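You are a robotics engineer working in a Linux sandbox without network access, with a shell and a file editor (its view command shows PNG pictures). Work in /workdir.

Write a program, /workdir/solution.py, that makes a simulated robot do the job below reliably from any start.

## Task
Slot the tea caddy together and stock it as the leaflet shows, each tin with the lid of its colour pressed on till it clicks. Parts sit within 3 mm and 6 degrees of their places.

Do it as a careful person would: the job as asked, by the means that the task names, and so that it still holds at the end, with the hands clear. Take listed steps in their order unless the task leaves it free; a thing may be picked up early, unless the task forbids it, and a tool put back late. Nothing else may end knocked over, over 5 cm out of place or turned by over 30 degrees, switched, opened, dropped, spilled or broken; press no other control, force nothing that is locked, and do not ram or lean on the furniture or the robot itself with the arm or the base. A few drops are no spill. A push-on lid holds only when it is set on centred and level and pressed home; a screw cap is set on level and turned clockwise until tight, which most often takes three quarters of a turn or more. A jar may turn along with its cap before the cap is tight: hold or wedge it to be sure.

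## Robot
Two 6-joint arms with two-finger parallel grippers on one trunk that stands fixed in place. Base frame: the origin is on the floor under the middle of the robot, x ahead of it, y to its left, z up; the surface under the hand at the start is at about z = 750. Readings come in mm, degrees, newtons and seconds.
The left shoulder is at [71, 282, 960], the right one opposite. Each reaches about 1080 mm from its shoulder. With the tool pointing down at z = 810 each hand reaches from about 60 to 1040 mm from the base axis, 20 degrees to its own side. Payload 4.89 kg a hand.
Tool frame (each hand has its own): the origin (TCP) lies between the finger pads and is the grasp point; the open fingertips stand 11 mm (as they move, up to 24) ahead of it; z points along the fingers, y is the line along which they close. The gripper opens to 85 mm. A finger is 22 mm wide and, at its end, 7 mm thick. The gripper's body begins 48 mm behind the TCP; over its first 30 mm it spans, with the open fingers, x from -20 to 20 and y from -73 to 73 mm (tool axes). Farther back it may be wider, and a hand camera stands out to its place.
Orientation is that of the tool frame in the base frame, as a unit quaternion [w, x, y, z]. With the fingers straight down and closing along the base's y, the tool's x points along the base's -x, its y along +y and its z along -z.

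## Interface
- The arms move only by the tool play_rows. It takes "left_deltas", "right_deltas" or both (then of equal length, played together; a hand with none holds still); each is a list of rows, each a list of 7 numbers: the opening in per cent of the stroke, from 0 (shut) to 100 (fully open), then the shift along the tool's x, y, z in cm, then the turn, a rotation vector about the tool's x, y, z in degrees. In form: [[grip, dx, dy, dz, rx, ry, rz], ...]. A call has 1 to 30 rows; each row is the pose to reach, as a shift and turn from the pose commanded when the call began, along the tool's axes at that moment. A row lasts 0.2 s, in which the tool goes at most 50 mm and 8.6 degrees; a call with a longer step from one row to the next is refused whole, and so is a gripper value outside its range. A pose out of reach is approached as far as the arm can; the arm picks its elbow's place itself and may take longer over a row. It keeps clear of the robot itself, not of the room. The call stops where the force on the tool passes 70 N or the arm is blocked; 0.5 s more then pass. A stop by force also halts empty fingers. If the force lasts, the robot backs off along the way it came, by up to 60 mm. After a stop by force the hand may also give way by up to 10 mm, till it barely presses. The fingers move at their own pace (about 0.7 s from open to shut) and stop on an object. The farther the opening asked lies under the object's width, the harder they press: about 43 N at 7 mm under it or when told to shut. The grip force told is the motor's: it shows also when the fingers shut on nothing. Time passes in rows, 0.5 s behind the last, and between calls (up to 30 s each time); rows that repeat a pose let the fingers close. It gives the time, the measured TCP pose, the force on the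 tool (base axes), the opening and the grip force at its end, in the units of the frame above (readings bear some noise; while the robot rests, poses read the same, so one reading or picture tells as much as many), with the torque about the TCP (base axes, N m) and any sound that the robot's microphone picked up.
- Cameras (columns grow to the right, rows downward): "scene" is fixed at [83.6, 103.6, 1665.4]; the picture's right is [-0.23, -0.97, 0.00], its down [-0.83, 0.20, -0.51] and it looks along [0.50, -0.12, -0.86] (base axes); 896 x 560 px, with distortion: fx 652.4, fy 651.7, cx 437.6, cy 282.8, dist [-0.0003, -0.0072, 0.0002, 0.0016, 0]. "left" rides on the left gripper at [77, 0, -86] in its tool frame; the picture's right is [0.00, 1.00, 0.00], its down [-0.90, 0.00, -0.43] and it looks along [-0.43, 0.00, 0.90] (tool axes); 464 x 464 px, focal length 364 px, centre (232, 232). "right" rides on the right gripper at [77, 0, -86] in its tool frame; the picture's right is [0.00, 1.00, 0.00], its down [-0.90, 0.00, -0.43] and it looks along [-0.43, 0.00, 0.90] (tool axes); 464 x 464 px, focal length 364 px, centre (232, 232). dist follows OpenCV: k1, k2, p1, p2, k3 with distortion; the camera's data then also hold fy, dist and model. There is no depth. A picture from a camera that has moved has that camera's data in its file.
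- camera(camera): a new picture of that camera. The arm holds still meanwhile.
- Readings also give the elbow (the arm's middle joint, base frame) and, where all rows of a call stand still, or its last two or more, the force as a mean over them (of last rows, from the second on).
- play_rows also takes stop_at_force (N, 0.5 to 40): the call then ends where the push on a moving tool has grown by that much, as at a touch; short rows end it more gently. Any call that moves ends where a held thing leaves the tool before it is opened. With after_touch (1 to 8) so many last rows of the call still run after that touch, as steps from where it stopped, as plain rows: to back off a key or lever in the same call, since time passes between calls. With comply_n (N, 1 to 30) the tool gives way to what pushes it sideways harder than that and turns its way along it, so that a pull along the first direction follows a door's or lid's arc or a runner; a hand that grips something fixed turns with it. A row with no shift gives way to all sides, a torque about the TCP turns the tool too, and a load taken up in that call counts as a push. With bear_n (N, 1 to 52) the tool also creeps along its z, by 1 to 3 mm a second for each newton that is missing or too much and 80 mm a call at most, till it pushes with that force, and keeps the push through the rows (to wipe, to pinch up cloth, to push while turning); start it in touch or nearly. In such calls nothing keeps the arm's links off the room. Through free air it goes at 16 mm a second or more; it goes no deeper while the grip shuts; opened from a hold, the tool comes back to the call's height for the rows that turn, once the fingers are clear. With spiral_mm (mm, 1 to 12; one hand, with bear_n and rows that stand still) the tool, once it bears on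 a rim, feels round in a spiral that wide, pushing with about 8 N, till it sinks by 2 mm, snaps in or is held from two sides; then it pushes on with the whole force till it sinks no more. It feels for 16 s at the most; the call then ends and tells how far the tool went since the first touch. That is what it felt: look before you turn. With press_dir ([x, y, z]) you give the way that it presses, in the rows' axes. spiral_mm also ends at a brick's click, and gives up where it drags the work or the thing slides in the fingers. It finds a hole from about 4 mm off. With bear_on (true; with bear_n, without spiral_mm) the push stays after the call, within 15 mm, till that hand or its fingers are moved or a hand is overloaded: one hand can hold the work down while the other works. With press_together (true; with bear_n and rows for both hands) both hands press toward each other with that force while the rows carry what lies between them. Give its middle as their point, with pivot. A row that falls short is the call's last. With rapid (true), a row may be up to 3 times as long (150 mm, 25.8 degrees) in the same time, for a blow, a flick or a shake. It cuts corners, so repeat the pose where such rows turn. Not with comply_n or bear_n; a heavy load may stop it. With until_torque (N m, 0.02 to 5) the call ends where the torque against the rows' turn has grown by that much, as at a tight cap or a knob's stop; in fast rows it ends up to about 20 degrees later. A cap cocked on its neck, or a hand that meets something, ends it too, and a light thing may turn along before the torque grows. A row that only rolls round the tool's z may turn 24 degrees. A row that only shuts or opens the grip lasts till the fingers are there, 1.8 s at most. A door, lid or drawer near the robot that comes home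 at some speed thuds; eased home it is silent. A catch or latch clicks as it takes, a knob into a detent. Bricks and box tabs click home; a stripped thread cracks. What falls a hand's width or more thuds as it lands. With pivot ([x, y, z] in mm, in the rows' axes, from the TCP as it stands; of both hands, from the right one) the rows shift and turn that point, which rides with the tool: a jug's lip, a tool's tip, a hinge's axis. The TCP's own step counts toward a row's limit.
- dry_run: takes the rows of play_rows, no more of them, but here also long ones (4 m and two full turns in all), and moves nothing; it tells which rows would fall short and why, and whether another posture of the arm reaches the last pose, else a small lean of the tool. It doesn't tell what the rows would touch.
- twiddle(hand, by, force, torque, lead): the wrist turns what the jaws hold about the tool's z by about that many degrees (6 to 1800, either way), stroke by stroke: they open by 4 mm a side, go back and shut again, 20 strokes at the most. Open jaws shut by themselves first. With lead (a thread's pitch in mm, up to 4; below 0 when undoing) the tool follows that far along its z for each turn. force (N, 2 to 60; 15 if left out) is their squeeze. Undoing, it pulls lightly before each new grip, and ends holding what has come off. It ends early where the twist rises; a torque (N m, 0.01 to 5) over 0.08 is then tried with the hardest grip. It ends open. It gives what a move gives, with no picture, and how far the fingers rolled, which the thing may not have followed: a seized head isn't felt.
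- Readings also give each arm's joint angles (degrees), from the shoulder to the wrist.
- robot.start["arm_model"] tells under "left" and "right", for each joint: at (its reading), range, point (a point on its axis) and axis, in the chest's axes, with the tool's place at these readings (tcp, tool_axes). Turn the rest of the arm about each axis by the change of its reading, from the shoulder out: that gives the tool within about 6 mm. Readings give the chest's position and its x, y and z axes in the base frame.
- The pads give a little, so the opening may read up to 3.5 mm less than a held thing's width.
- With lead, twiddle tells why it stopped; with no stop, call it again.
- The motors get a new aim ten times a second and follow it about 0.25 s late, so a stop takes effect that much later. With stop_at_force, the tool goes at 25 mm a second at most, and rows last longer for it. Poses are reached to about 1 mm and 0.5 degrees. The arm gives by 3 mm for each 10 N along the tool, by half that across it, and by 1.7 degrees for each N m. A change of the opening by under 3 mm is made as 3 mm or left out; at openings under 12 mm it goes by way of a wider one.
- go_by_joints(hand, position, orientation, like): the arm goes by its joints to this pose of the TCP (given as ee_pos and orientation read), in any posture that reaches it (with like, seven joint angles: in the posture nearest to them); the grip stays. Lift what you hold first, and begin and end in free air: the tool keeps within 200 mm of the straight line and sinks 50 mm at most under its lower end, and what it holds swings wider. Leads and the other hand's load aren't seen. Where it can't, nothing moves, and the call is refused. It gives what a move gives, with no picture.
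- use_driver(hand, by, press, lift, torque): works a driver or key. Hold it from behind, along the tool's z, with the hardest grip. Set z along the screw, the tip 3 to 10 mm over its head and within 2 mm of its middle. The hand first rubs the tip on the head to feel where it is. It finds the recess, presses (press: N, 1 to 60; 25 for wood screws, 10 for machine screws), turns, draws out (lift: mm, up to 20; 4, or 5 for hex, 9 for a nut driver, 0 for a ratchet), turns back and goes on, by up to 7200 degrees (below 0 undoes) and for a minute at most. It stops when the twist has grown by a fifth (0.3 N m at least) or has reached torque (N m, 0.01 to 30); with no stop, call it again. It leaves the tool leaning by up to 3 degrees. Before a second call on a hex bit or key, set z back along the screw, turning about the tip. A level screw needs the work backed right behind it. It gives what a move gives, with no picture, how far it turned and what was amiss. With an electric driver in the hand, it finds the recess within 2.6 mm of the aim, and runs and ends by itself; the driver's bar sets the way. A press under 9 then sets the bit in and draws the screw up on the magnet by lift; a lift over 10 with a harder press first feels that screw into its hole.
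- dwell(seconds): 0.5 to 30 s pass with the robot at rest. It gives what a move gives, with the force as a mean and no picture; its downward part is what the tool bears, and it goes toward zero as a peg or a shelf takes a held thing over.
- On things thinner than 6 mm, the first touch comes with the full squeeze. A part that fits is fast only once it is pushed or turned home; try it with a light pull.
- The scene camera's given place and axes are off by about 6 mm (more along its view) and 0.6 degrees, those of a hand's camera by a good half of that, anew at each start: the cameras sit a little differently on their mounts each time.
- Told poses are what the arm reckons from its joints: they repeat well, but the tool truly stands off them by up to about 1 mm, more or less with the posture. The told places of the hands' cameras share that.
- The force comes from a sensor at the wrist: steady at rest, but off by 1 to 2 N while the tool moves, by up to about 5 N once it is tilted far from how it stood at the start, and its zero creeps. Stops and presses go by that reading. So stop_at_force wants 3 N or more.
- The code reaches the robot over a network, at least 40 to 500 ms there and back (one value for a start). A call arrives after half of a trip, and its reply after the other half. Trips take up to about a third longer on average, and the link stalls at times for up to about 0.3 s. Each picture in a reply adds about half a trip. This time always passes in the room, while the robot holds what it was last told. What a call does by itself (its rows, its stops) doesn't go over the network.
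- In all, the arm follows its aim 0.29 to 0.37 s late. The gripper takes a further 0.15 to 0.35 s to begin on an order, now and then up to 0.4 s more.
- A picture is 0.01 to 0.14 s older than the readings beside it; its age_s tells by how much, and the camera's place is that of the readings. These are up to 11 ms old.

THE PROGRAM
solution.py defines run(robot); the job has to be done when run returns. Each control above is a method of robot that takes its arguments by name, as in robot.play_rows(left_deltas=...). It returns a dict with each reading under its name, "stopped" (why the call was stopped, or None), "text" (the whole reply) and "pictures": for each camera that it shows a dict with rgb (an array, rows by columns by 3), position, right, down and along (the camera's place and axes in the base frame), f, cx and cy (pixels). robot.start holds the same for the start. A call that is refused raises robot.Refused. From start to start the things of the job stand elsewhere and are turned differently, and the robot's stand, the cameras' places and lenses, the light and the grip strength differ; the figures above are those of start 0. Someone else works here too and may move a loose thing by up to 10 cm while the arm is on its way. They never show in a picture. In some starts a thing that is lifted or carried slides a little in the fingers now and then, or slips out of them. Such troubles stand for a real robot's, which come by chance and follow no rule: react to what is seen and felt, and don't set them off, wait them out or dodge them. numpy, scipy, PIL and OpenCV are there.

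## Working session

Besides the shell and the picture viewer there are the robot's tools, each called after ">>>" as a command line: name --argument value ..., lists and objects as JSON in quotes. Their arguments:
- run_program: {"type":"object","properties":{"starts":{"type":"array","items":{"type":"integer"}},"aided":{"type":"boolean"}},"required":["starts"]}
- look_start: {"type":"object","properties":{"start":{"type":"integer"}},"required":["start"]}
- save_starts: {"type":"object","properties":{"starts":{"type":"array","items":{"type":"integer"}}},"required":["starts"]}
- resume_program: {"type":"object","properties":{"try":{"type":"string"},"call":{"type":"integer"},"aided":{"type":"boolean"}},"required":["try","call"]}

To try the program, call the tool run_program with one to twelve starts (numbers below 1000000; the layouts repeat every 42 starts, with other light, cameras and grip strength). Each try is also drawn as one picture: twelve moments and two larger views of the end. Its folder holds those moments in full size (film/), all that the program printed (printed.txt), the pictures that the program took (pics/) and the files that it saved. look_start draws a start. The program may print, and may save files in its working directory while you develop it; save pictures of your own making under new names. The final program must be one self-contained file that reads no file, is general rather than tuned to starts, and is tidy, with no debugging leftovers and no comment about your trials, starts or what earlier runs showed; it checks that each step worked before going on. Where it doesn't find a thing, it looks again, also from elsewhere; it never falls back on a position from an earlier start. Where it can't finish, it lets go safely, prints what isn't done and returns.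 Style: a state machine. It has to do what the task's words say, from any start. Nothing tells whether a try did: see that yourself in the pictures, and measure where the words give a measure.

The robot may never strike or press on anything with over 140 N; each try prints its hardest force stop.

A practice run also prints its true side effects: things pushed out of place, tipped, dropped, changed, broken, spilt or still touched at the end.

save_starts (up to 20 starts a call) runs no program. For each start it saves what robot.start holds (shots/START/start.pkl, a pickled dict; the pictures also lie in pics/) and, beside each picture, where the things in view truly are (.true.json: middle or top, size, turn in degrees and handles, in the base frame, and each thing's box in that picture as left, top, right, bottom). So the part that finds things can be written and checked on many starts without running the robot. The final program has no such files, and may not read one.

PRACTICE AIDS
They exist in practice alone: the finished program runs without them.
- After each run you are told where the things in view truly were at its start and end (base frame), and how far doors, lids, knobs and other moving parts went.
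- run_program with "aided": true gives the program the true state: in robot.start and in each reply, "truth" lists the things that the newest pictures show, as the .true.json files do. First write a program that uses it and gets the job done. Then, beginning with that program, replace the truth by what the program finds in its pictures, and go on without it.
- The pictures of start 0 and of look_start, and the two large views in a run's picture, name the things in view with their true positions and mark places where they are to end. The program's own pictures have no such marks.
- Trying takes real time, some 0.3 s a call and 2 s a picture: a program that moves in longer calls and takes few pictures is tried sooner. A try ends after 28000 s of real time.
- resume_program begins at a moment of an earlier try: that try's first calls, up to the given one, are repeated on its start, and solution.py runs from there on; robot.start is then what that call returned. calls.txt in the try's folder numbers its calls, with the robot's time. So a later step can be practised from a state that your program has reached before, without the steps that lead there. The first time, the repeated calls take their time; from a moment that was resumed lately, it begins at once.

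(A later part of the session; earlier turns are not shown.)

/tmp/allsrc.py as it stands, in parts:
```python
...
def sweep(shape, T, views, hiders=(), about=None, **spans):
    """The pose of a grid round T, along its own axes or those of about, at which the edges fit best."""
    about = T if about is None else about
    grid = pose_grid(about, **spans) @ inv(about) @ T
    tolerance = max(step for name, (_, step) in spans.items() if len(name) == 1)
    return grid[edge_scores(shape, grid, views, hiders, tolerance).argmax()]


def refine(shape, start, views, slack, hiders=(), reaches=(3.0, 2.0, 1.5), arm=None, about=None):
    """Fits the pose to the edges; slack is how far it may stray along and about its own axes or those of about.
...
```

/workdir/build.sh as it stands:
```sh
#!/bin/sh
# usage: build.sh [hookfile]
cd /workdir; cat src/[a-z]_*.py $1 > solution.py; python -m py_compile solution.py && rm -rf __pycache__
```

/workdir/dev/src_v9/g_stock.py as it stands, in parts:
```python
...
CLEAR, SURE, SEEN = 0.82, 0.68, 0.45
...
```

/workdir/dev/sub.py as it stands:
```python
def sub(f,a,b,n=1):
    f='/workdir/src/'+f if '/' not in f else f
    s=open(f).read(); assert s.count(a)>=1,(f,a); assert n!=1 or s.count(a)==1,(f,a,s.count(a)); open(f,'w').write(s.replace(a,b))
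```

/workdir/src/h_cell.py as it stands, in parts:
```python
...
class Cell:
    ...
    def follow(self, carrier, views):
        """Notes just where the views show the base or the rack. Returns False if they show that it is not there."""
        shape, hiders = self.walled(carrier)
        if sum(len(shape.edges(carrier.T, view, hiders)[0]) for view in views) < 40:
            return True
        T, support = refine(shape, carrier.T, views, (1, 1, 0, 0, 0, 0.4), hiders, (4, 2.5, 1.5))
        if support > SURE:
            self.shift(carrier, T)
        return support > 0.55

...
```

```bash
cd /workdir && head -8 runs/037_start146/log.txt | cut -c1-140; grep -E "calibrate right" runs/037_start146/log.txt; awk '/sight white name clip/{f=1} f' runs/037_start146/log.txt | grep -E "^[a-z]|follow|reloc|error|plan|fit_held|feel|heard" | cut -c1-110 | head -120
```

```text
find_caddy None call 0 pic 0 t 0 
   calibrate left [-0.8, -0.2, 5.0, -0.3, -0.2, 0.2] [0.0, 0.0, 0.0]
survey None call 18 pic 9 t 37 None
   balance left [0.933 1.007 1.06 ]
   find green lid 16 0.88 ([660.3, 251.9, -0.0], 0)
   find red lid 16 0.84 ([615.0, 478.1, 0.0], 0)
   find yellow lid 16 0.82 ([481.9, 32.8, 3.6], 7)
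   find green tin 16 0.81 ([489.9, 213.7, 6.0], 0)
   calibrate right [2.3, -5.6, 1.6, 0.1, 0.2, -0.3] [0.2, -0.1, 0.7]
sight white name clip call 240 pic 72 t 615 
   plan left final 15.3 lean 38 open 22.0
   fit_held [2.1, 1.6, -5.5]
   follow base True [0.9, 0.3]
replan white name clip call 252 pic 75 t 661 
   fit_held [0.2, -0.3, -0.0]
   feel 6 True 3.3 [0.2, 0.8, 3.2]
   feel 25 True 1.8 [-0.8, 0.7, 1.5]
   error [0.6, -0.0, 0.0] True
sight brown name clip call 262 pic 77 t 681 
   plan left final 5.6 lean 0 open 22.0
   fit_held [0.6, 1.2, 1.3]
   feel 6 True -0.7 [-1.1, 0.3, 2.1]
   feel 25 True -1.2 [0.2, 0.3, 2.1]
   error [0.5, -0.0, 0.2] True
sight blue name clip call 282 pic 82 t 729 
   plan left final 8.2 lean 0 open 22.0
   fit_held [0.2, -0.4, 1.1]
   follow base True [0.8, 0.0]
   feel 6 True -0.2 [-0.3, 0.7, 2.0]
   feel 25 True -0.7 [-0.4, 0.3, 2.8]
   error [1.0, -0.0, 0.1] True
sight green tin call 301 pic 86 t 775 
   plan left final 9.2 lean 28 open 63.0
   fit_held [0.8, -0.3, 0.4]
   feel 6 True 1.3 [-1.4, 0.0, 1.0]
   follow base False [0.0, 0.0]
   relocate base [1.9, 0.1]
   error [2.1, -0.0, 0.0] False
sight green tin call 328 pic 94 t 850 
   follow base True [1.0, 0.1]
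   plan left final 9.3 lean 28 open 63.0
slide green tin call 334 pic 96 t 870 
   feel 10 False 0.1 [-1.7, -0.6, 1.0]
   error [2.1, 0.0, 0.0] False
sight green tin call 341 pic 98 t 881 
   follow base True [1.4, 0.1]
   plan left final 9.0 lean 28 open 63.0
slide green tin call 347 pic 100 t 895 
   feel 10 False -0.0 [-1.8, 0.2, 0.7]
   follow base True [1.2, 0.1]
   error [0.4, -0.0, 0.0] True
sight red tin call 352 pic 101 t 903 
   plan left final 6.1 lean 0 open 59.0
   fit_held [0.5, 1.0, -0.1]
   feel 6 True -0.4 [-0.6, 0.2, 0.8]
   error [1.6, 0.0, 0.0] True
sight yellow tin call 370 pic 106 t 943 
   plan left final 5.3 lean 0 open 59.0
   fit_held [0.8, 1.0, -0.6]
   feel 6 True -0.2 [0.1, -0.4, 1.0]
   error [1.3, 0.0, 0.0] True
sight green lid call 390 pic 112 t 985 
   plan left final 11.5 lean 28 open 65.6
   fit_held [-0.3, -1.1, 1.5]
   follow base True [0.9, 0.0]
   feel 6 True 1.5 [-1.0, -0.3, 0.8]
   heard 404 snap
   feel 22 True -0.9 [-1.2, -0.4, -0.7]
   error [1.8, 0.0, 0.0] False
sight green lid call 410 pic 117 t 1034 
   plan left final 10.6 lean 17 open 65.6
slide green lid call 416 pic 119 t 1049 
   feel 10 False 1.0 [-1.0, -0.6, 0.9]
   error [0.9, 0.0, 0.0] True
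sight red lid call 421 pic 120 t 1056 
   plan left final 9.3 lean 15 open 65.6
   fit_held [-0.5, 1.2, -0.7]
   feel 6 True 0.3 [0.0, -0.9, 1.5]
   heard 436 snap
   feel 22 True -2.3 [-1.6, 0.7, -0.3]
   error [1.8, 0.0, 0.0] False
sight red lid call 442 pic 125 t 1115 
   plan left final 11.4 lean 15 open 65.6
slide red lid call 448 pic 127 t 1131 
   feel 10 False 0.5 [-1.1, -1.0, 1.2]
   follow base True [0.8, 0.1]
   error [2.2, 0.0, 0.0] False
sight red lid call 455 pic 129 t 1142 
   plan left final 11.9 lean 28 open 65.6
slide red lid call 461 pic 131 t 1159 
   feel 10 False 0.7 [-1.5, 0.1, -0.2]
   follow base True [1.2, 0.1]
   error [3.0, 0.0, 0.0] False
sight red lid call 468 pic 133 t 1169 
   follow base True [0.9, 0.0]
   plan left final 11.2 lean 16 open 65.6
slide red lid call 474 pic 135 t 1186 
   feel 10 False 1.3 [-2.5, -0.8, 3.6]
   error [2.2, 0.0, 0.0] True
sight yellow lid call 481 pic 137 t 1196 
   plan left final 8.5 lean 23 open 65.6
   fit_held [-0.4, 0.6, 0.0]
   feel 6 True 0.6 [-0.4, -0.7, 2.2]
   heard 494 snap
   feel 22 True -2.1 [-0.1, -0.5, 1.5]
   error [3.2, 0.0, 0.0] False
sight yellow lid call 500 pic 142 t 1237 
   plan left final 11.7 lean 28 open 65.6
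slide yellow lid call 506 pic 144 t 1254 
   feel 10 False 1.1 [-3.2, 0.1, 3.5]
   follow base True [1.4, 0.2]
   error [2.5, 0.0, 0.0] False
sight yellow lid call 513 pic 146 t 1265 
   plan left final 10.4 lean 16 open 65.6
slide yellow lid call 519 pic 148 t 1281 
   feel 10 False 0.5 [-0.4, 0.0, 0.8]
   error [1.7, 0.0, 0.0] True
sight white pot call 526 pic 150 t 1291 
   plan left final 7.0 lean 15 open 61.0
   fit_held [0.4, 1.1, -0.4]
   feel 6 True -0.8 [-0.7, -1.0, 1.1]
   error [0.6, -0.0, 0.0] True
sight brown pot call 543 pic 154 t 1333 
   plan left final 5.4 lean 8 open 61.0
   fit_held [0.5, 0.9, 0.2]
   feel 6 True -1.1 [-0.5, 0.1, 1.4]
   error [1.1, 0.0, 0.0] True
sight blue pot call 559 pic 158 t 1373 
   plan left final 5.1 lean 1 open 61.0
```

```bash
cd /workdir/dev && cat tr.py; tail -2 truth.txt; cat >> truth.txt <<'E'
37 146 447 357 379 359 311 361 243 364 343 293 345 360 347 429 277 396 344 394 412 391 275 329 276 295 343 326 343 293 411 324
37 152 591 93 541 139 490 184 440 230 470 111 515 161 561 212 489 232 539 187 590 140 443 182 421 156 493 136 470 112 544 90
37 153 568 59 523 110 478 161 433 212 450 90 500 136 551 181 482 209 525 157 572 106 430 164 405 142 475 113 449 91 519 62
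37 154 547 -121 499 -74 451 -26 402 22 427 -98 475 -50 523 -2 451 22 499 -25 547 -74 403 -27 379 -51 451 -74 426 -98 499 -122
37 155 589 -74 537 -30 486 15 435 60 467 -59 512 -7 556 44 483 63 534 18 586 -27 438 12 416 -14 489 -33 467 -58 541 -77
37 156 513 16 469 67 424 118 379 169 395 47 447 93 497 137 428 166 473 114 517 63 376 121 351 98 420 69 395 48 465 19
37 157 516 68 465 113 414 158 363 203 395 84 440 135 485 187 411 206 462 160 514 115 367 155 345 129 418 110 395 84 468 65
37 168 512 24 468 76 425 129 382 181 394 59 447 102 499 146 430 177 473 124 517 71 377 133 351 111 420 80 394 60 464 28
37 169 591 -7 543 41 494 88 445 135 471 15 518 64 566 113 494 136 543 89 591 42 446 88 422 63 494 38 471 15 544 -8
37 170 520 143 472 191 424 239 376 287 400 166 448 215 496 263 424 287 472 239 521 191 375 238 352 215 424 190 399 167 472 142
37 171 562 8 508 49 454 90 400 131 440 15 481 69 522 124 448 138 502 96 556 56 406 83 385 57 460 43 439 16 515 1
E
python tr.py | tail -22 | cut -c1-200
```

```text
from L import *
NAMES=['green lid','red lid','yellow lid','white pot','white name clip','brown pot','brown name clip','blue pot']
PL=np.array([(-68,34),(0,34),(68,34),(-68,-34),(-68,-68),(0,-34),(0,-68),(68,-34)],float)
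W=np.array([(102,0),(34,0),(-34,0),(-102,0),(0,-68),(0,0),(0,68)],float)
def truths():
    for l in open('/workdir/dev/truth.txt'):
        f=l.split();run,s=int(f[0]),int(f[1]);p=np.array([np.nan if x=='x' else float(x) for x in f[2:]]).reshape(-1,2)
        w=p[:7];c=w.mean(0);zw=(w-c)@(1,1j);a=np.angle((zw*np.conj(W@(1,1j))).sum())
        e=((p[7:]-c)@(1,1j))*np.exp(-1j*a)-PL@(1,1j)
        yield run,s,np.c_[e.real,e.imag]
if __name__=='__main__':
    A=[];M=[]
    for run,s,e in truths():
        j=state(run,s,'*_review');m=[]
        for n in NAMES:
            st=next(x for x in j.steps if x.thing.name==n);m.append((inv(st.goal)@st.thing.T)[:2,3] @ st.place[:2,:2].T)
            m[-1]=(inv(j.cell.base.T)@st.thing.T)[:2,3]-st.place[:2,3]
        A.append(e);M.append(m)
        print(s,'true',np.hypot(*e.T).round(1),'meas err',np.hypot(*(np.array(m)-e).T).round(1))
    A=np.array(A);M=np.array(M)
    print('true mean',np.nanmean(A,0).T,'sd',np.nanstd(A,0).T,sep='\n');print('meas-true mean',np.nanmean(M-A,0).T,'sd',np.nanstd(M-A,0).T,sep='\n')
35 138 558 -103 504 -61 451 -19 397 23 435 -94 477 -41 519 13 446 28 500 -13 553 -57 403 -25 382 -53 457 -67 435 -94 510 -109
35 139 543 -22 499 30 454 82 410 133 425 11 476 56 527 100 459 130 503 79 547 27 406 84 380 63 451 32 425 11 495 -18
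152 true [1.3 0.8 1.7 0.8 1.7 0.4 1.  1.1] meas err [0.7 0.2 0.5 0.4 0.6 0.4 0.4 0.5]
153 true [1.3 1.4 1.6 0.2 0.9 0.  0.8 1.2] meas err [0.4 0.5 0.9 0.5 0.8 0.7 0.4 0.7]
154 true [0.5 0.7 0.4 0.9 0.8 0.1 1.  0.3] meas err [1.1 0.5 0.5 0.5 0.1 0.2 1.1 0.6]
155 true [0.3 0.4 1.  0.3 0.2 0.4 0.6 0.6] meas err [0.6 0.7 0.4 0.6 0.1 0.4 1.1 0.3]
156 true [1.  1.5 0.8 0.2 0.9 1.2 0.5 0.6] meas err [0.9 0.3 0.8 0.5 0.5 0.7 0.1 0.5]
157 true [0.2 1.  1.3 0.8 1.3 0.8 0.4 0.3] meas err [0.6 0.6 0.5 0.4 0.4 0.5 0.4 0.7]
168 true [0.7 0.1 1.  0.2 0.5 0.9 1.  0.4] meas err [0.5 0.5 0.4 0.1 0.9 0.4 0.2 0.3]
169 true [0.8 1.1 0.9 0.9 0.3 1.8 0.4 0.7] meas err [0.9 0.8 0.3 0.7 0.4 0.5 0.6 0.1]
170 true [0.2 0.1 0.8 1.2 0.3 0.8 1.  0.8] meas err [0.3 0.2 0.1 0.4 0.4 0.4 0.3 0.3]
171 true [0.8 0.7 0.6 0.5 1.  0.8 1.2 0.4] meas err [0.4 0.4 0.5 0.5 1.1 0.8 0.7 0.2]
true mean
[[ 0.52  0.43  0.55  0.17  0.35  0.35 -0.36  0.13]
 [ 0.63  0.25  0.07 -0.09  0.05 -0.17  0.04 -0.16]]
sd
[[0.56 0.85 0.8  0.66 0.83 0.58 0.64 0.46]
 [0.7  0.67 0.52 0.64 0.45 0.62 0.5  0.41]]
meas-true mean
[[-0.12  0.08 -0.1   0.09 -0.03 -0.    0.06  0.05]
 [-0.3  -0.11  0.18  0.09  0.06  0.1   0.07  0.18]]
sd
[[0.4  0.3  0.35 0.36 0.47 0.34 0.41 0.25]
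 [0.58 0.36 0.28 0.39 0.44 0.33 0.46 0.32]]
```

```bash
cd /workdir/dev && cat > e1.py <<'E'
from sub import sub
sub('h_cell.py','''        T, support = refine(shape, carrier.T, views, (1, 1, 0, 0, 0, 0.4), hiders, (4, 2.5, 1.5))
        if support > SURE:
''','''        slack = (1, 1, 0, 0, 0, 0.4)
        T, support = refine(shape, carrier.T, views, slack, hiders, (4, 2.5, 1.5))
        pushed = sweep(shape, carrier.T, views, hiders, x=(7.5, 1.25), y=(7.5, 1.25), rz=(1, 0.5))
        pushed, better = refine(shape, pushed, views, slack, hiders, (2.5, 1.5))
        if better > support + 0.08:
            T, support = pushed, better
        if support > SURE:
''')
E
python e1.py; grep -n "SEEN, \|SURE\b.*=\|CLEAR.*=" ../src/g_stock.py | head -3; cd ..; awk '/sight red lid/{f=1} f' runs/037_start154/log.txt | cut -c1-140 | head -42;  awk '/sight yellow tin/{f=1} f' runs/037_start171/log.txt | cut -c1-140 | head -32; grep -B12 -A14 "4.6, 3.6" runs/037_start153/log.txt | cut -c1-140
```

```text
4:CLEAR, SURE, SEEN = 0.82, 0.68, 0.45
sight red lid call 374 pic 99 t 795 
   fit red lid 1 0.99 [0.4, 0.0]
   busy None
   busy 3.1
   plan right final 15.8 lean 28 open 65.6
   fit_level 1 0.95 [0.2, 0.0]
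   fit red lid 2 0.96 [0.1, 0.0]
   fit_level 1 0.93 [0.1, 0.0]
   fit_held [0.6, -1.1, 0.8]
   fit_level 1 0.86 [0.4, 0.0]
   feel 6 True 2.3 [1.4, -1.6, 3.3]
   heard 393 snap
   feel 22 False -1.0 [0.2, -3.1, 21.4]
   fit_level 1 0.82 [2.8, 0.0]
   fit red lid 1 0.88 [1.7, 0.5]
   fit_level 2 0.85 [2.8, 0.0]
   fit red lid 2 0.8 [0.8, 0.5]
   error [2.8, 0.0, 0.0] False
sight red lid call 399 pic 104 t 850 
   fit red lid 1 0.86 [2.6, 0.3]
   busy None
   busy 0.6
   plan left final 12.3 lean 15 open 65.6
   fit_level 1 0.84 [0.6, 0.0]
   fit red lid 2 0.83 [1.2, 0.4]
   STOP 408 stopped in row 1 (left hand): the held thing left the tool; the commanded pose is now the measured one []
recover red lid call 409 pic 106 t 876 the fingers missed the red lid
   feel 25 False 0.8 [-0.2, 0.7, -0.8]
sight red lid call 411 pic 106 t 881 
   follow base True [1.6, 0.0]
   fit red lid 1 0.79 [2.6, 0.2]
   fit red lid 2 0.9 [3.6, 0.9]
   busy None
   busy 0.9
   plan left final 13.1 lean 29 open 65.6
   fit_level 1 0.8 [0.4, 0.0]
   fit red lid 3 0.86 [0.2, 0.3]
slide red lid call 419 pic 109 t 900 
   feel 10 False 0.8 [1.5, -0.1, 0.1]
   fit_level 1 0.87 [0.6, 0.0]
   fit red lid 1 0.92 [2.2, 0.2]
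   error [0.6, 0.0, 0.0] True
sight yellow tin call 325 pic 88 t 720 
   fit yellow tin 1 0.99 [0.3, 0.0]
   plan right STOPOVER 14.6 lean 28 open 63.0
   fit_level 1 0.92 [0.6, 0.0]
   fit yellow tin 2 0.91 [0.1, 0.0]
   fit_level 1 0.91 [0.5, 0.0]
   fit_held [0.6, 1.0, 0.5]
   feel 6 True 0.6 [-1.8, 0.4, 0.1]
   fit yellow tin 1 0.93 [1.7, 0.0]
sight blue name clip call 349 pic 92 t 782 
   fit blue name clip 1 0.86 [0.3, 0.1]
   slot None
   slot 0.013
   plan right STOPOVER 23.5 lean 38 open 36.98426373663648
   fit_level 1 0.84 [0.2, 0.4]
   fit blue name clip 2 0.8 [0.1, 0.1]
   fit_level 1 0.84 [0.2, 0.3]
   fit_held [-1.5, 7.4, -5.7]
replan blue name clip call 364 pic 95 t 822 
   fit_held [0.2, -0.8, 1.0]
   feel 6 True -0.5 [-2.0, 1.1, -0.5]
sight blue name clip call 371 pic 96 t 834 
   fit blue name clip 1 1.0 [1.3, 0.0]
   slot None
   slot 0.009
   plan left final 8.2 lean 0 open 22.0
   fit_level 1 0.93 [0.3, 0.6]
   fit blue name clip 2 0.95 [0.2, 0.5]
   fit_held [-0.4, 0.0, 0.8]
   feel 6 True -0.0 [-0.4, 1.3, 1.8]
   feel 25 False -2.4 [-3.4, 3.0, 24.9]
   fit_level 1 1.0 [0.2, 0.0]
   fit short wall 1 0.88 [0.1, 0.1]
   plan left final 4.6 lean 0 open 16.0
   fit_level 1 0.96 [0.2, 0.0]
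   fit short wall 2 0.91 [0.4, 0.0]
   fit_held [0.5, 0.1, 0.6]
   follow base True [0.9, 0.1]
   feel 6 True 4.8 [0.1, 0.5, 1.0]
   feel 18 True 4.8 [0.2, 1.1, 1.3]
   fit_level 1 0.42 [0.4, 0.0]
   fit short wall 1 0.9 [5.1, 3.0]
   fit_level 2 0.45 [0.8, 0.0]
   fit short wall 2 0.91 [5.1, 3.6]
   error [1.8, 4.6, 3.6] False
sight short wall call 94 pic 33 t 212 
   fit short wall 1 0.89 [0.3, 0.4]
   plan left final 4.6 lean 4 open 16.0
   fit_level 1 0.96 [0.5, 0.0]
   fit short wall 2 0.92 [0.3, 0.3]
   fit_held [0.4, -0.2, 0.6]
   feel 6 True 0.6 [0.1, -1.1, 1.0]
   feel 18 True 0.6 [0.2, -0.5, 1.4]
   follow base True [1.0, 0.1]
   fit_level 1 0.85 [0.6, 0.0]
   fit short wall 1 0.87 [0.4, 0.2]
   error [0.0, -0.0, 0.0] True
sight short wall call 114 pic 37 t 258 
   fit short wall 1 0.88 [0.1, 0.1]
```

```bash
cd /workdir && ./build.sh dev/hook.py
```

```text
(no output)
```

>>> run_program --starts '[151,172,173,174,175,176,177,178,179,180,181,182]'

```text
start 151: the program ran to its end; ended at 1205 s after 532 calls; force stops 0; side effects: none; picture: runs/038_start151/film.png
truly, at the start (base frame, mm): caddy base middle [491.0, -47.0, 760.0], turned -43.0 degrees; short wall middle [643.0, 120.0, 785.0], turned 45.0 degrees; short wall middle [668.0, 96.0, 785.0], turned 45.0 degrees; short wall middle [692.0, 72.0, 785.0], turned 45.0 degrees; short wall middle [716.0, 48.0, 785.0], turned 45.0 degrees; long wall middle [619.0, 144.0, 780.0], turned 45.0 degrees; long wall middle [595.0, 168.0, 780.0], turned 45.0 degrees; tall wall middle [571.0, 192.0, 810.0], turned 45.0 degrees; green tea tin middle [725.0, -209.0, 793.0], turned -45.0 degrees; red tea tin middle [832.0, 44.0, 787.0], turned -26.0 degrees; yellow tea tin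 middle [589.0, -332.0, 791.0], turned -91.0 degrees; white pot middle [871.0, -57.0, 794.0], turned 28.0 degrees; white name clip middle [709.0, -281.0, 766.0], turned -74.0 degrees; brown pot middle [951.0, -183.0, 794.0], turned -6.0 degrees; brown name clip middle [459.0, -216.0, 760.0], turned 46.0 degrees; blue pot middle [842.0, -196.0, 800.0], turned 29.0 degrees
truly, at the end (base frame, mm): caddy base middle [490.0, -48.0, 760.0], turned -43.0 degrees; short wall middle [565.0, -117.0, 787.0], turned 47.0 degrees; short wall middle [515.0, -71.0, 787.0], turned 47.0 degrees; short wall middle [465.0, -25.0, 787.0], turned 47.0 degrees; short wall middle [415.0, 21.0, 787.0], turned 47.0 degrees; long wall middle [444.0, -98.0, 792.0], turned 137.0 degrees; long wall middle [490.0, -48.0, 792.0], turned 137.0 degrees; tall wall middle [536.0, 2.0, 822.0], turned -42.0 degrees; green tea tin middle [462.0, 23.0, 807.0], turned 61.0 degrees; red tea tin middle [514.0, -24.0, 807.0], turned 6.0 degrees; yellow tea tin middle [563.0, -69.0, 807.0], turned -75.0 degrees; white pot middle [417.0, -27.0, 814.0], turned 91.0 degrees; white name clip middle [394.0, -53.0, 807.0], turned -43.0 degrees; brown pot middle [467.0, -74.0, 814.0], turned 116.0 degrees; brown name clip middle [444.0, -98.0, 807.0], turned 137.0 degrees; blue pot middle [517.0, -120.0, 814.0], turned 153.0 degrees
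The caddy is put together and stocked.
532 calls recover@304 survey@308 recover@406 survey@409

start 172: the program ran to its end; ended at 1068 s after 490 calls; force stops 0; side effects: none; picture: runs/038_start172/film.png
truly, at the start (base frame, mm): caddy base middle [474.0, 92.0, 760.0], turned -45.0 degrees; short wall middle [643.0, 262.0, 785.0], turned 45.0 degrees; short wall middle [668.0, 238.0, 785.0], turned 45.0 degrees; short wall middle [692.0, 214.0, 785.0], turned 45.0 degrees; short wall middle [716.0, 189.0, 785.0], turned 45.0 degrees; long wall middle [619.0, 286.0, 780.0], turned 45.0 degrees; long wall middle [595.0, 310.0, 780.0], turned 45.0 degrees; tall wall middle [571.0, 334.0, 810.0], turned 45.0 degrees; green tea tin middle [725.0, -67.0, 793.0], turned -45.0 degrees; red tea tin middle [817.0, -9.0, 793.0], turned -33.0 degrees; yellow tea tin middle [660.0, 4.0, 793.0], turned 84.0 degrees; white pot middle [983.0, 40.0, 794.0], turned -34.0 degrees; white name clip middle [623.0, -238.0, 755.0], turned -169.0 degrees; brown pot middle [850.0, 147.0, 794.0], turned 139.0 degrees; brown name clip middle [590.0, 153.0, 760.0], turned -169.0 degrees; blue pot middle [725.0, 53.0, 800.0], turned -45.0 degrees
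truly, at the end (base frame, mm): caddy base middle [473.0, 91.0, 760.0], turned -45.0 degrees; short wall middle [546.0, 20.0, 787.0], turned 45.0 degrees; short wall middle [497.0, 67.0, 787.0], turned 45.0 degrees; short wall middle [449.0, 115.0, 787.0], turned 45.0 degrees; short wall middle [401.0, 163.0, 787.0], turned 45.0 degrees; long wall middle [426.0, 43.0, 792.0], turned -45.0 degrees; long wall middle [474.0, 91.0, 792.0], turned -45.0 degrees; tall wall middle [521.0, 140.0, 822.0], turned -45.0 degrees; green tea tin middle [449.0, 164.0, 807.0], turned -45.0 degrees; red tea tin middle [498.0, 116.0, 807.0], turned -107.0 degrees; yellow tea tin middle [545.0, 69.0, 807.0], turned 85.0 degrees; white pot middle [400.0, 115.0, 814.0], turned -18.0 degrees; white name clip middle [377.0, 91.0, 807.0], turned 135.0 degrees; brown pot middle [450.0, 67.0, 814.0], turned 124.0 degrees; brown name clip middle [425.0, 43.0, 807.0], turned -45.0 degrees; blue pot middle [498.0, 20.0, 814.0], turned -45.0 degrees
The caddy is put together and stocked.
490 calls recover@62 recover@171 replan@258

start 173: the program ran to its end; ended at 1065 s after 470 calls; force stops 0; side effects: none; picture: runs/038_start173/film.png
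truly, at the start (base frame, mm): caddy base middle [500.0, 87.0, 760.0], turned -42.0 degrees; short wall middle [688.0, 233.0, 785.0], turned 46.0 degrees; short wall middle [712.0, 209.0, 785.0], turned 46.0 degrees; short wall middle [737.0, 185.0, 785.0], turned 46.0 degrees; short wall middle [761.0, 162.0, 785.0], turned 46.0 degrees; long wall middle [664.0, 257.0, 780.0], turned 46.0 degrees; long wall middle [640.0, 280.0, 780.0], turned 46.0 degrees; tall wall middle [615.0, 304.0, 810.0], turned 46.0 degrees; green tea tin middle [760.0, -103.0, 793.0], turned -45.0 degrees; red tea tin middle [873.0, -212.0, 787.0], turned 158.0 degrees; yellow tea tin middle [549.0, -161.0, 790.0], turned 36.0 degrees; white pot middle [774.0, -233.0, 800.0], turned 105.0 degrees; white name clip middle [869.0, 49.0, 760.0], turned -125.0 degrees; brown pot middle [967.0, 24.0, 794.0], turned 61.0 degrees; brown name clip middle [628.0, -230.0, 755.0], turned 143.0 degrees; blue pot middle [871.0, 165.0, 794.0], turned -13.0 degrees
truly, at the end (base frame, mm): caddy base middle [500.0, 87.0, 760.0], turned -41.0 degrees; short wall middle [577.0, 20.0, 787.0], turned 49.0 degrees; short wall middle [526.0, 65.0, 787.0], turned 49.0 degrees; short wall middle [475.0, 109.0, 787.0], turned 49.0 degrees; short wall middle [424.0, 154.0, 787.0], turned 49.0 degrees; long wall middle [455.0, 35.0, 792.0], turned 139.0 degrees; long wall middle [500.0, 87.0, 792.0], turned -41.0 degrees; tall wall middle [545.0, 139.0, 823.0], turned -41.0 degrees; red tea tin middle [523.0, 113.0, 807.0], turned -64.0 degrees; yellow tea tin middle [574.0, 66.0, 807.0], turned 25.0 degrees; white pot middle [427.0, 106.0, 814.0], turned 48.0 degrees; white name clip middle [404.0, 80.0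, 807.0], turned -41.0 degrees; brown pot middle [478.0, 60.0, 814.0], turned 170.0 degrees; brown name clip middle [455.0, 36.0, 807.0], turned 139.0 degrees; blue pot middle [529.0, 16.0, 814.0], turned 6.0 degrees; blue name clip middle [506.0, -9.0, 807.0], turned 139.0 degrees
The caddy is put together and stocked.
470 calls recover@191 survey@197 replan@254

start 174: the program ran to its end; ended at 1604 s after 673 calls; force stops 0; side effects: none; picture: runs/038_start174/film.png
truly, at the start (base frame, mm): caddy base middle [562.0, 71.0, 760.0], turned -47.0 degrees; short wall middle [748.0, 226.0, 785.0], turned 47.0 degrees; short wall middle [773.0, 203.0, 785.0], turned 47.0 degrees; short wall middle [798.0, 180.0, 785.0], turned 47.0 degrees; short wall middle [823.0, 157.0, 785.0], turned 47.0 degrees; long wall middle [723.0, 250.0, 780.0], turned 47.0 degrees; long wall middle [698.0, 273.0, 780.0], turned 47.0 degrees; tall wall middle [674.0, 296.0, 810.0], turned 47.0 degrees; green tea tin middle [816.0, -105.0, 793.0], turned -44.0 degrees; red tea tin middle [916.0, 107.0, 787.0], turned -175.0 degrees; yellow tea tin middle [706.0, -107.0, 793.0], turned 171.0 degrees; white pot middle [1028.0, -125.0, 794.0], turned 158.0 degrees; white name clip middle [666.0, -189.0, 766.0], turned 10.0 degrees; brown pot middle [739.0, -32.0, 800.0], turned 46.0 degrees; brown name clip middle [898.0, 33.0, 760.0], turned 110.0 degrees; blue pot middle [1019.0, -19.0, 794.0], turned -113.0 degrees
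truly, at the end (base frame, mm): caddy base middle [558.0, 69.0, 760.0], turned -50.0 degrees; short wall middle [625.0, -8.0, 787.0], turned 40.0 degrees; short wall middle [580.0, 43.0, 787.0], turned 40.0 degrees; short wall middle [536.0, 95.0, 787.0], turned 40.0 degrees; short wall middle [492.0, 147.0, 787.0], turned 40.0 degrees; long wall middle [507.0, 25.0, 792.0], turned 130.0 degrees; long wall middle [558.0, 69.0, 792.0], turned 130.0 degrees; tall wall middle [611.0, 113.0, 822.0], turned 130.0 degrees; green tea tin middle [541.0, 144.0, 807.0], turned -19.0 degrees; red tea tin middle [585.0, 91.0, 807.0], turned -135.0 degrees; yellow tea tin middle [629.0, 39.0, 807.0], turned -102.0 degrees; white pot middle [488.0, 99.0, 814.0], turned 169.0 degrees; white name clip middle [462.0, 77.0, 807.0], turned -49.0 degrees; brown pot middle [533.0, 47.0, 814.0], turned 87.0 degrees; brown name clip middle [506.0, 26.0, 807.0], turned 131.0 degrees; blue pot middle [576.0, -5.0, 814.0], turned -12.0 degrees
The caddy is put together and stocked.
673 calls survey@49 survey@217 survey@236 survey@399 recover@449

start 175: the program ran to its end; ended at 1288 s after 518 calls; force stops 0; side effects: none; picture: runs/038_start175/film.png
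truly, at the start (base frame, mm): caddy base middle [494.0, -71.0, 760.0], turned -41.0 degrees; short wall middle [679.0, 85.0, 785.0], turned 45.0 degrees; short wall middle [703.0, 61.0, 785.0], turned 45.0 degrees; short wall middle [727.0, 37.0, 785.0], turned 45.0 degrees; short wall middle [751.0, 13.0, 785.0], turned 45.0 degrees; long wall middle [655.0, 109.0, 780.0], turned 45.0 degrees; long wall middle [631.0, 133.0, 780.0], turned 45.0 degrees; tall wall middle [607.0, 157.0, 810.0], turned 45.0 degrees; green tea tin middle [760.0, -244.0, 793.0], turned -45.0 degrees; red tea tin middle [968.0, -73.0, 787.0], turned 22.0 degrees; yellow tea tin middle [711.0, -98.0, 792.0], turned -140.0 degrees; white pot middle [960.0, -233.0, 794.0], turned 140.0 degrees; white name clip middle [607.0, -353.0, 755.0], turned 121.0 degrees; brown pot middle [845.0, -228.0, 800.0], turned -44.0 degrees; brown name clip middle [774.0, -384.0, 766.0], turned 148.0 degrees; blue name clip middle [670.0, -416.0, 760.0], turned 140.0 degrees
truly, at the end (base frame, mm): caddy base middle [494.0, -71.0, 760.0], turned -41.0 degrees; short wall middle [570.0, -138.0, 787.0], turned 49.0 degrees; short wall middle [519.0, -93.0, 787.0], turned 49.0 degrees; short wall middle [468.0, -48.0, 787.0], turned 49.0 degrees; short wall middle [417.0, -4.0, 787.0], turned 49.0 degrees; long wall middle [449.0, -122.0, 792.0], turned -41.0 degrees; long wall middle [494.0, -71.0, 792.0], turned -41.0 degrees; tall wall middle [538.0, -19.0, 822.0], turned 139.0 degrees; green tea tin middle [466.0, 0.0, 807.0], turned -132.0 degrees; red tea tin middle [517.0, -45.0, 807.0], turned 129.0 degrees; yellow tea tin middle [569.0, -89.0, 807.0], turned 140.0 degrees; white pot middle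 [420.0, -51.0, 814.0], turned -156.0 degrees; white name clip middle [398.0, -77.0, 807.0], turned -41.0 degrees; brown pot middle [472.0, -96.0, 814.0], turned -85.0 degrees; brown name clip middle [450.0, -121.0, 807.0], turned 139.0 degrees; blue pot middle [523.0, -141.0, 814.0], turned 16.0 degrees
The caddy is put together and stocked.
518 calls recover@308 survey@312 recover@347 survey@350

start 176: the program ran to its end; ended at 965 s after 430 calls; force stops 0; side effects: none; picture: runs/038_start176/film.png
truly, at the start (base frame, mm): caddy base middle [452.0, 100.0, 760.0], turned -45.0 degrees; short wall middle [649.0, 265.0, 785.0], turned 41.0 degrees; short wall middle [671.0, 239.0, 785.0], turned 41.0 degrees; short wall middle [694.0, 213.0, 785.0], turned 41.0 degrees; short wall middle [716.0, 188.0, 785.0], turned 41.0 degrees; long wall middle [627.0, 290.0, 780.0], turned 41.0 degrees; long wall middle [604.0, 316.0, 780.0], turned 41.0 degrees; tall wall middle [582.0, 342.0, 810.0], turned 41.0 degrees; green tea tin middle [725.0, -67.0, 793.0], turned -45.0 degrees; red tea tin middle [757.0, -240.0, 791.0], turned -37.0 degrees; yellow tea tin middle [522.0, -137.0, 790.0], turned -36.0 degrees; white pot middle [839.0, -177.0, 797.0], turned -92.0 degrees; white name clip middle [922.0, -24.0, 760.0], turned -153.0 degrees; brown pot middle [980.0, 51.0, 794.0], turned -141.0 degrees; brown name clip middle [906.0, 170.0, 760.0], turned 37.0 degrees; blue pot middle [828.0, 180.0, 794.0], turned 27.0 degrees
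truly, at the end (base frame, mm): caddy base middle [453.0, 101.0, 760.0], turned -44.0 degrees; short wall middle [527.0, 30.0, 787.0], turned 46.0 degrees; short wall middle [478.0, 77.0, 787.0], turned 46.0 degrees; short wall middle [429.0, 124.0, 787.0], turned 46.0 degrees; short wall middle [380.0, 172.0, 787.0], turned 46.0 degrees; long wall middle [406.0, 52.0, 792.0], turned -44.0 degrees; long wall middle [453.0, 101.0, 792.0], turned -44.0 degrees; tall wall middle [501.0, 150.0, 822.0], turned -44.0 degrees; green tea tin middle [430.0, 173.0, 807.0], turned -44.0 degrees; red tea tin middle [478.0, 124.0, 807.0], turned 100.0 degrees; yellow tea tin middle [526.0, 77.0, 807.0], turned -50.0 degrees; white pot middle [381.0, 123.0, 814.0], turned -31.0 degrees; white name clip middle [358.0, 99.0, 807.0], turned -44.0 degrees; brown pot middle [430.0, 76.0, 814.0], turned -35.0 degrees; brown name clip middle [406.0, 51.0, 807.0], turned -44.0 degrees; blue pot middle [479.0, 29.0, 814.0], turned 44.0 degrees
The caddy is put together and stocked.
430 calls

start 177: the program ran to its end; ended at 1168 s after 492 calls; force stops 0; side effects: none; picture: runs/038_start177/film.png
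truly, at the start (base frame, mm): caddy base middle [474.0, 21.0, 760.0], turned -45.0 degrees; short wall middle [643.0, 191.0, 785.0], turned 45.0 degrees; short wall middle [668.0, 167.0, 785.0], turned 45.0 degrees; short wall middle [692.0, 143.0, 785.0], turned 45.0 degrees; short wall middle [716.0, 119.0, 785.0], turned 45.0 degrees; long wall middle [619.0, 215.0, 780.0], turned 45.0 degrees; long wall middle [595.0, 239.0, 780.0], turned 45.0 degrees; tall wall middle [571.0, 263.0, 810.0], turned 45.0 degrees; green tea tin middle [725.0, -138.0, 793.0], turned -45.0 degrees; red tea tin middle [821.0, -285.0, 787.0], turned -62.0 degrees; yellow tea tin middle [952.0, -56.0, 787.0], turned -112.0 degrees; white pot middle [786.0, -202.0, 800.0], turned 57.0 degrees; white name clip middle [499.0, -168.0, 755.0], turned 56.0 degrees; brown pot middle [899.0, 82.0, 794.0], turned 26.0 degrees; brown name clip middle [436.0, -132.0, 760.0], turned -65.0 degrees; blue pot middle [761.0, -44.0, 800.0], turned -16.0 degrees
truly, at the end (base frame, mm): caddy base middle [474.0, 21.0, 760.0], turned -45.0 degrees; short wall middle [546.0, -52.0, 787.0], turned 45.0 degrees; short wall middle [498.0, -4.0, 787.0], turned 45.0 degrees; short wall middle [450.0, 44.0, 787.0], turned 45.0 degrees; short wall middle [402.0, 93.0, 787.0], turned 45.0 degrees; long wall middle [426.0, -28.0, 792.0], turned 135.0 degrees; long wall middle [474.0, 20.0, 792.0], turned 135.0 degrees; tall wall middle [523.0, 69.0, 822.0], turned 135.0 degrees; green tea tin middle [452.0, 92.0, 807.0], turned -14.0 degrees; red tea tin middle [499.0, 43.0, 807.0], turned 57.0 degrees; yellow tea tin middle [547.0, -4.0, 807.0], turned -22.0 degrees; white pot middle [402.0, 44.0,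 814.0], turned 54.0 degrees; white name clip middle [378.0, 20.0, 807.0], turned -45.0 degrees; brown pot middle [451.0, -4.0, 814.0], turned 71.0 degrees; brown name clip middle [427.0, -29.0, 807.0], turned 134.0 degrees; blue pot middle [498.0, -53.0, 814.0], turned -1.0 degrees
The caddy is put together and stocked.
492 calls replan@232 survey@431

start 178: the program ran to its end; ended at 1213 s after 487 calls; force stops 0; side effects: caddy tin1 on the floor; picture: runs/038_start178/film.png
truly, at the start (base frame, mm): caddy base middle [464.0, 105.0, 760.0], turned -45.0 degrees; short wall middle [636.0, 257.0, 785.0], turned 43.0 degrees; short wall middle [659.0, 232.0, 785.0], turned 43.0 degrees; short wall middle [682.0, 208.0, 785.0], turned 43.0 degrees; short wall middle [706.0, 183.0, 785.0], turned 43.0 degrees; long wall middle [612.0, 282.0, 780.0], turned 43.0 degrees; long wall middle [589.0, 307.0, 780.0], turned 43.0 degrees; tall wall middle [566.0, 331.0, 810.0], turned 43.0 degrees; green tea tin middle [725.0, -67.0, 793.0], turned -45.0 degrees; red tea tin middle [925.0, 73.0, 787.0], turned 83.0 degrees; yellow tea tin middle [686.0, -292.0, 791.0], turned -46.0 degrees; white pot middle [806.0, -95.0, 800.0], turned 34.0 degrees; white name clip middle [970.0, 20.0, 760.0], turned 12.0 degrees; brown pot middle [810.0, 35.0, 798.0], turned -72.0 degrees; brown name clip middle [768.0, 142.0, 760.0], turned 172.0 degrees; blue pot middle [833.0, -190.0, 794.0], turned -126.0 degrees
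truly, at the end (base frame, mm): caddy base middle [465.0, 106.0, 760.0], turned -45.0 degrees; short wall middle [537.0, 34.0, 787.0], turned 45.0 degrees; short wall middle [489.0, 82.0, 787.0], turned 45.0 degrees; short wall middle [441.0, 130.0, 787.0], turned 45.0 degrees; short wall middle [393.0, 178.0, 787.0], turned 45.0 degrees; long wall middle [417.0, 58.0, 792.0], turned -45.0 degrees; long wall middle [465.0, 106.0, 792.0], turned -45.0 degrees; tall wall middle [513.0, 154.0, 822.0], turned -45.0 degrees; green tea tin middle [441.0, 178.0, 807.0], turned -30.0 degrees; yellow tea tin middle [686.0, -292.0, 791.0], turned -46.0 degrees; white pot middle [806.0, -95.0, 800.0], turned 34.0 degrees; white name clip middle [370.0, 106.0, 807.0], turned 135.0 degrees; brown pot middle [810.0, 35.0, 798.0], turned -72.0 degrees; brown name clip middle [417.0, 59.0, 807.0], turned 135.0 degrees; blue pot middle [833.0, -190.0, 794.0], turned -126.0 degrees; blue name clip middle [465.0, 11.0, 807.0], turned 135.0 degrees
Not done: red tin, yellow tin, green lid, red lid, yellow lid, white pot, brown pot, blue pot (the red tin is not to be found).
487 calls replan@60 recover@300 survey@303 survey@310 survey@326 survey@354 survey@370 survey@398 survey@414 survey@442 survey@458

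start 179: the program ran to its end; ended at 1125 s after 522 calls; force stops 0; side effects: none; picture: runs/038_start179/film.png
truly, at the start (base frame, mm): caddy base middle [452.0, 172.0, 760.0], turned -39.0 degrees; short wall middle [643.0, 332.0, 785.0], turned 45.0 degrees; short wall middle [668.0, 308.0, 785.0], turned 45.0 degrees; short wall middle [692.0, 284.0, 785.0], turned 45.0 degrees; short wall middle [716.0, 260.0, 785.0], turned 45.0 degrees; long wall middle [619.0, 356.0, 780.0], turned 45.0 degrees; long wall middle [595.0, 380.0, 780.0], turned 45.0 degrees; tall wall middle [571.0, 404.0, 810.0], turned 45.0 degrees; green tea tin middle [725.0, 4.0, 793.0], turned -45.0 degrees; red tea tin middle [705.0, -234.0, 790.0], turned -102.0 degrees; yellow tea tin middle [665.0, 64.0, 793.0], turned -45.0 degrees; white pot middle [899.0, -42.0, 794.0], turned -105.0 degrees; white name clip middle [583.0, 235.0, 760.0], turned -61.0 degrees; brown pot middle [932.0, 129.0, 794.0], turned -88.0 degrees; brown name clip middle [648.0, -127.0, 766.0], turned 162.0 degrees; blue pot middle [692.0, 136.0, 800.0], turned -55.0 degrees
truly, at the end (base frame, mm): caddy base middle [453.0, 173.0, 760.0], turned -39.0 degrees; short wall middle [532.0, 109.0, 787.0], turned 51.0 degrees; short wall middle [479.0, 151.0, 787.0], turned 51.0 degrees; short wall middle [427.0, 194.0, 787.0], turned 51.0 degrees; short wall middle [374.0, 237.0, 787.0], turned 51.0 degrees; long wall middle [410.0, 120.0, 792.0], turned -39.0 degrees; long wall middle [453.0, 173.0, 792.0], turned -39.0 degrees; tall wall middle [496.0, 226.0, 822.0], turned -39.0 degrees; green tea tin middle [422.0, 242.0, 807.0], turned -39.0 degrees; red tea tin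 middle [475.0, 198.0, 807.0], turned 53.0 degrees; yellow tea tin middle [529.0, 156.0, 807.0], turned -69.0 degrees; white pot middle [379.0, 188.0, 814.0], turned -69.0 degrees; white name clip middle [359.0, 161.0, 807.0], turned 141.0 degrees; brown pot middle [432.0, 145.0, 814.0], turned -22.0 degrees; brown name clip middle [412.0, 119.0, 807.0], turned 141.0 degrees; blue pot middle [484.0, 103.0, 814.0], turned -35.0 degrees
Not done: white name clip (the white name clip cannot be got at).
522 calls recover@172 replan@321 press@371 press@379 recover@407 survey@411 recover@500 recover@503 recover@506 recover@509 recover@512 recover@515 recover@518

start 180: the program ran to its end; ended at 1031 s after 497 calls; force stops 0; side effects: none; picture: runs/038_start180/film.png
truly, at the start (base frame, mm): caddy base middle [477.0, -41.0, 760.0], turned -38.0 degrees; short wall middle [641.0, 123.0, 785.0], turned 41.0 degrees; short wall middle [663.0, 97.0, 785.0], turned 41.0 degrees; short wall middle [686.0, 71.0, 785.0], turned 41.0 degrees; short wall middle [708.0, 45.0, 785.0], turned 41.0 degrees; long wall middle [619.0, 149.0, 780.0], turned 41.0 degrees; long wall middle [597.0, 174.0, 780.0], turned 41.0 degrees; tall wall middle [575.0, 200.0, 810.0], turned 41.0 degrees; green tea tin middle [725.0, -209.0, 793.0], turned -45.0 degrees; red tea tin middle [917.0, -194.0, 790.0], turned -54.0 degrees; yellow tea tin middle [899.0, -63.0, 787.0], turned 104.0 degrees; white pot middle [842.0, -133.0, 798.0], turned 146.0 degrees; white name clip middle [849.0, -243.0, 766.0], turned 21.0 degrees; brown pot middle [654.0, -141.0, 800.0], turned 38.0 degrees; brown name clip middle [530.0, -283.0, 755.0], turned 98.0 degrees; blue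 pot middle [848.0, -326.0, 794.0], turned 149.0 degrees
truly, at the end (base frame, mm): caddy base middle [478.0, -39.0, 760.0], turned -38.0 degrees; short wall middle [560.0, -101.0, 787.0], turned 52.0 degrees; short wall middle [506.0, -59.0, 787.0], turned 52.0 degrees; short wall middle [452.0, -18.0, 787.0], turned 52.0 degrees; short wall middle [398.0, 24.0, 787.0], turned 52.0 degrees; long wall middle [437.0, -93.0, 792.0], turned -38.0 degrees; long wall middle [479.0, -39.0, 792.0], turned -38.0 degrees; tall wall middle [521.0, 15.0, 823.0], turned -38.0 degrees; green tea tin middle [447.0, 30.0, 807.0], turned 8.0 degrees; red tea tin middle [501.0, -12.0, 807.0], turned 28.0 degrees; yellow tea tin middle [555.0, -54.0, 807.0], turned -129.0 degrees; white pot middle [403.0, -25.0, 814.0], turned -177.0 degrees; white name clip middle [383.0, -52.0, 807.0], turned -38.0 degrees; brown pot middle [458.0, -67.0, 814.0], turned 16.0 degrees; brown name clip middle [437.0, -93.0, 807.0], turned 142.0 degrees; blue pot middle [512.0, -108.0, 814.0], turned -84.0 degrees
The caddy is put together and stocked.
497 calls

start 181: the program ran to its end; ended at 1046 s after 459 calls; force stops 0; side effects: none; picture: runs/038_start181/film.png
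truly, at the start (base frame, mm): caddy base middle [475.0, 55.0, 760.0], turned -49.0 degrees; short wall middle [652.0, 201.0, 785.0], turned 44.0 degrees; short wall middle [676.0, 177.0, 785.0], turned 44.0 degrees; short wall middle [700.0, 153.0, 785.0], turned 44.0 degrees; short wall middle [724.0, 128.0, 785.0], turned 44.0 degrees; long wall middle [628.0, 225.0, 780.0], turned 44.0 degrees; long wall middle [604.0, 250.0, 780.0], turned 44.0 degrees; tall wall middle [581.0, 274.0, 810.0], turned 44.0 degrees; green tea tin middle [725.0, -138.0, 793.0], turned -45.0 degrees; red tea tin middle [750.0, -219.0, 793.0], turned -45.0 degrees; yellow tea tin middle [735.0, 16.0, 793.0], turned -21.0 degrees; white pot middle [834.0, -164.0, 800.0], turned -128.0 degrees; white name clip middle [603.0, -281.0, 755.0], turned -66.0 degrees; brown pot middle [901.0, -49.0, 794.0], turned 13.0 degrees; brown name clip middle [790.0, -93.0, 766.0], turned -171.0 degrees; blue pot middle [826.0, 79.0, 794.0], turned -166.0 degrees
truly, at the end (base frame, mm): caddy base middle [475.0, 55.0, 760.0], turned -49.0 degrees; short wall middle [542.0, -22.0, 787.0], turned 41.0 degrees; short wall middle [498.0, 29.0, 787.0], turned 41.0 degrees; short wall middle [454.0, 81.0, 787.0], turned 41.0 degrees; short wall middle [409.0, 132.0, 787.0], turned 41.0 degrees; long wall middle [424.0, 10.0, 792.0], turned 131.0 degrees; long wall middle [476.0, 55.0, 792.0], turned 131.0 degrees; tall wall middle [528.0, 99.0, 822.0], turned 131.0 degrees; green tea tin middle [458.0, 130.0, 807.0], turned -50.0 degrees; red tea tin middle [502.0, 76.0, 807.0], turned 26.0 degrees; yellow tea tin middle [547.0, 25.0, 807.0], turned -55.0 degrees; white pot middle [406.0, 84.0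, 814.0], turned 152.0 degrees; white name clip middle [380.0, 62.0, 807.0], turned -49.0 degrees; brown pot middle [450.0, 34.0, 814.0], turned 82.0 degrees; brown name clip middle [424.0, 11.0, 807.0], turned 131.0 degrees; blue pot middle [494.0, -18.0, 814.0], turned -170.0 degrees
The caddy is put together and stocked.
459 calls replan@214

start 182: the program ran to its end; ended at 1085 s after 475 calls; force stops 0; side effects: none; picture: runs/038_start182/film.png
truly, at the start (base frame, mm): caddy base middle [438.0, 94.0, 760.0], turned -47.0 degrees; short wall middle [643.0, 262.0, 785.0], turned 45.0 degrees; short wall middle [668.0, 238.0, 785.0], turned 45.0 degrees; short wall middle [692.0, 214.0, 785.0], turned 45.0 degrees; short wall middle [716.0, 189.0, 785.0], turned 45.0 degrees; long wall middle [619.0, 286.0, 780.0], turned 45.0 degrees; long wall middle [595.0, 310.0, 780.0], turned 45.0 degrees; tall wall middle [571.0, 334.0, 810.0], turned 45.0 degrees; green tea tin middle [725.0, -67.0, 793.0], turned -45.0 degrees; red tea tin middle [953.0, -56.0, 787.0], turned -118.0 degrees; yellow tea tin middle [809.0, 109.0, 787.0], turned -144.0 degrees; white pot middle [830.0, -55.0, 800.0], turned -145.0 degrees; white name clip middle [564.0, -176.0, 755.0], turned 96.0 degrees; brown pot middle [762.0, 32.0, 800.0], turned 56.0 degrees; brown name clip middle [655.0, -88.0, 766.0], turned 36.0 degrees; blue pot middle [915.0, 69.0, 794.0], turned -44.0 degrees
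truly, at the end (base frame, mm): caddy base middle [438.0, 94.0, 760.0], turned -47.0 degrees; short wall middle [508.0, 19.0, 787.0], turned 43.0 degrees; short wall middle [461.0, 68.0, 787.0], turned 43.0 degrees; short wall middle [414.0, 118.0, 787.0], turned 43.0 degrees; short wall middle [367.0, 167.0, 787.0], turned 43.0 degrees; long wall middle [388.0, 46.0, 792.0], turned 133.0 degrees; long wall middle [438.0, 93.0, 792.0], turned 134.0 degrees; tall wall middle [487.0, 140.0, 822.0], turned 134.0 degrees; green tea tin middle [417.0, 165.0, 807.0], turned -47.0 degrees; red tea tin middle [463.0, 116.0, 807.0], turned 0.0 degrees; yellow tea tin middle [510.0, 67.0, 807.0], turned -173.0 degrees; white pot middle [366.0, 119.0, 814.0], turned -162.0 degrees; white name clip middle [341.0, 96.0, 807.0], turned 134.0 degrees; brown pot middle [413.0, 70.0, 814.0], turned 84.0 degrees; brown name clip middle [388.0, 46.0, 807.0], turned -46.0 degrees; blue pot middle [460.0, 20.0, 814.0], turned 75.0 degrees
The caddy is put together and stocked.
475 calls
```

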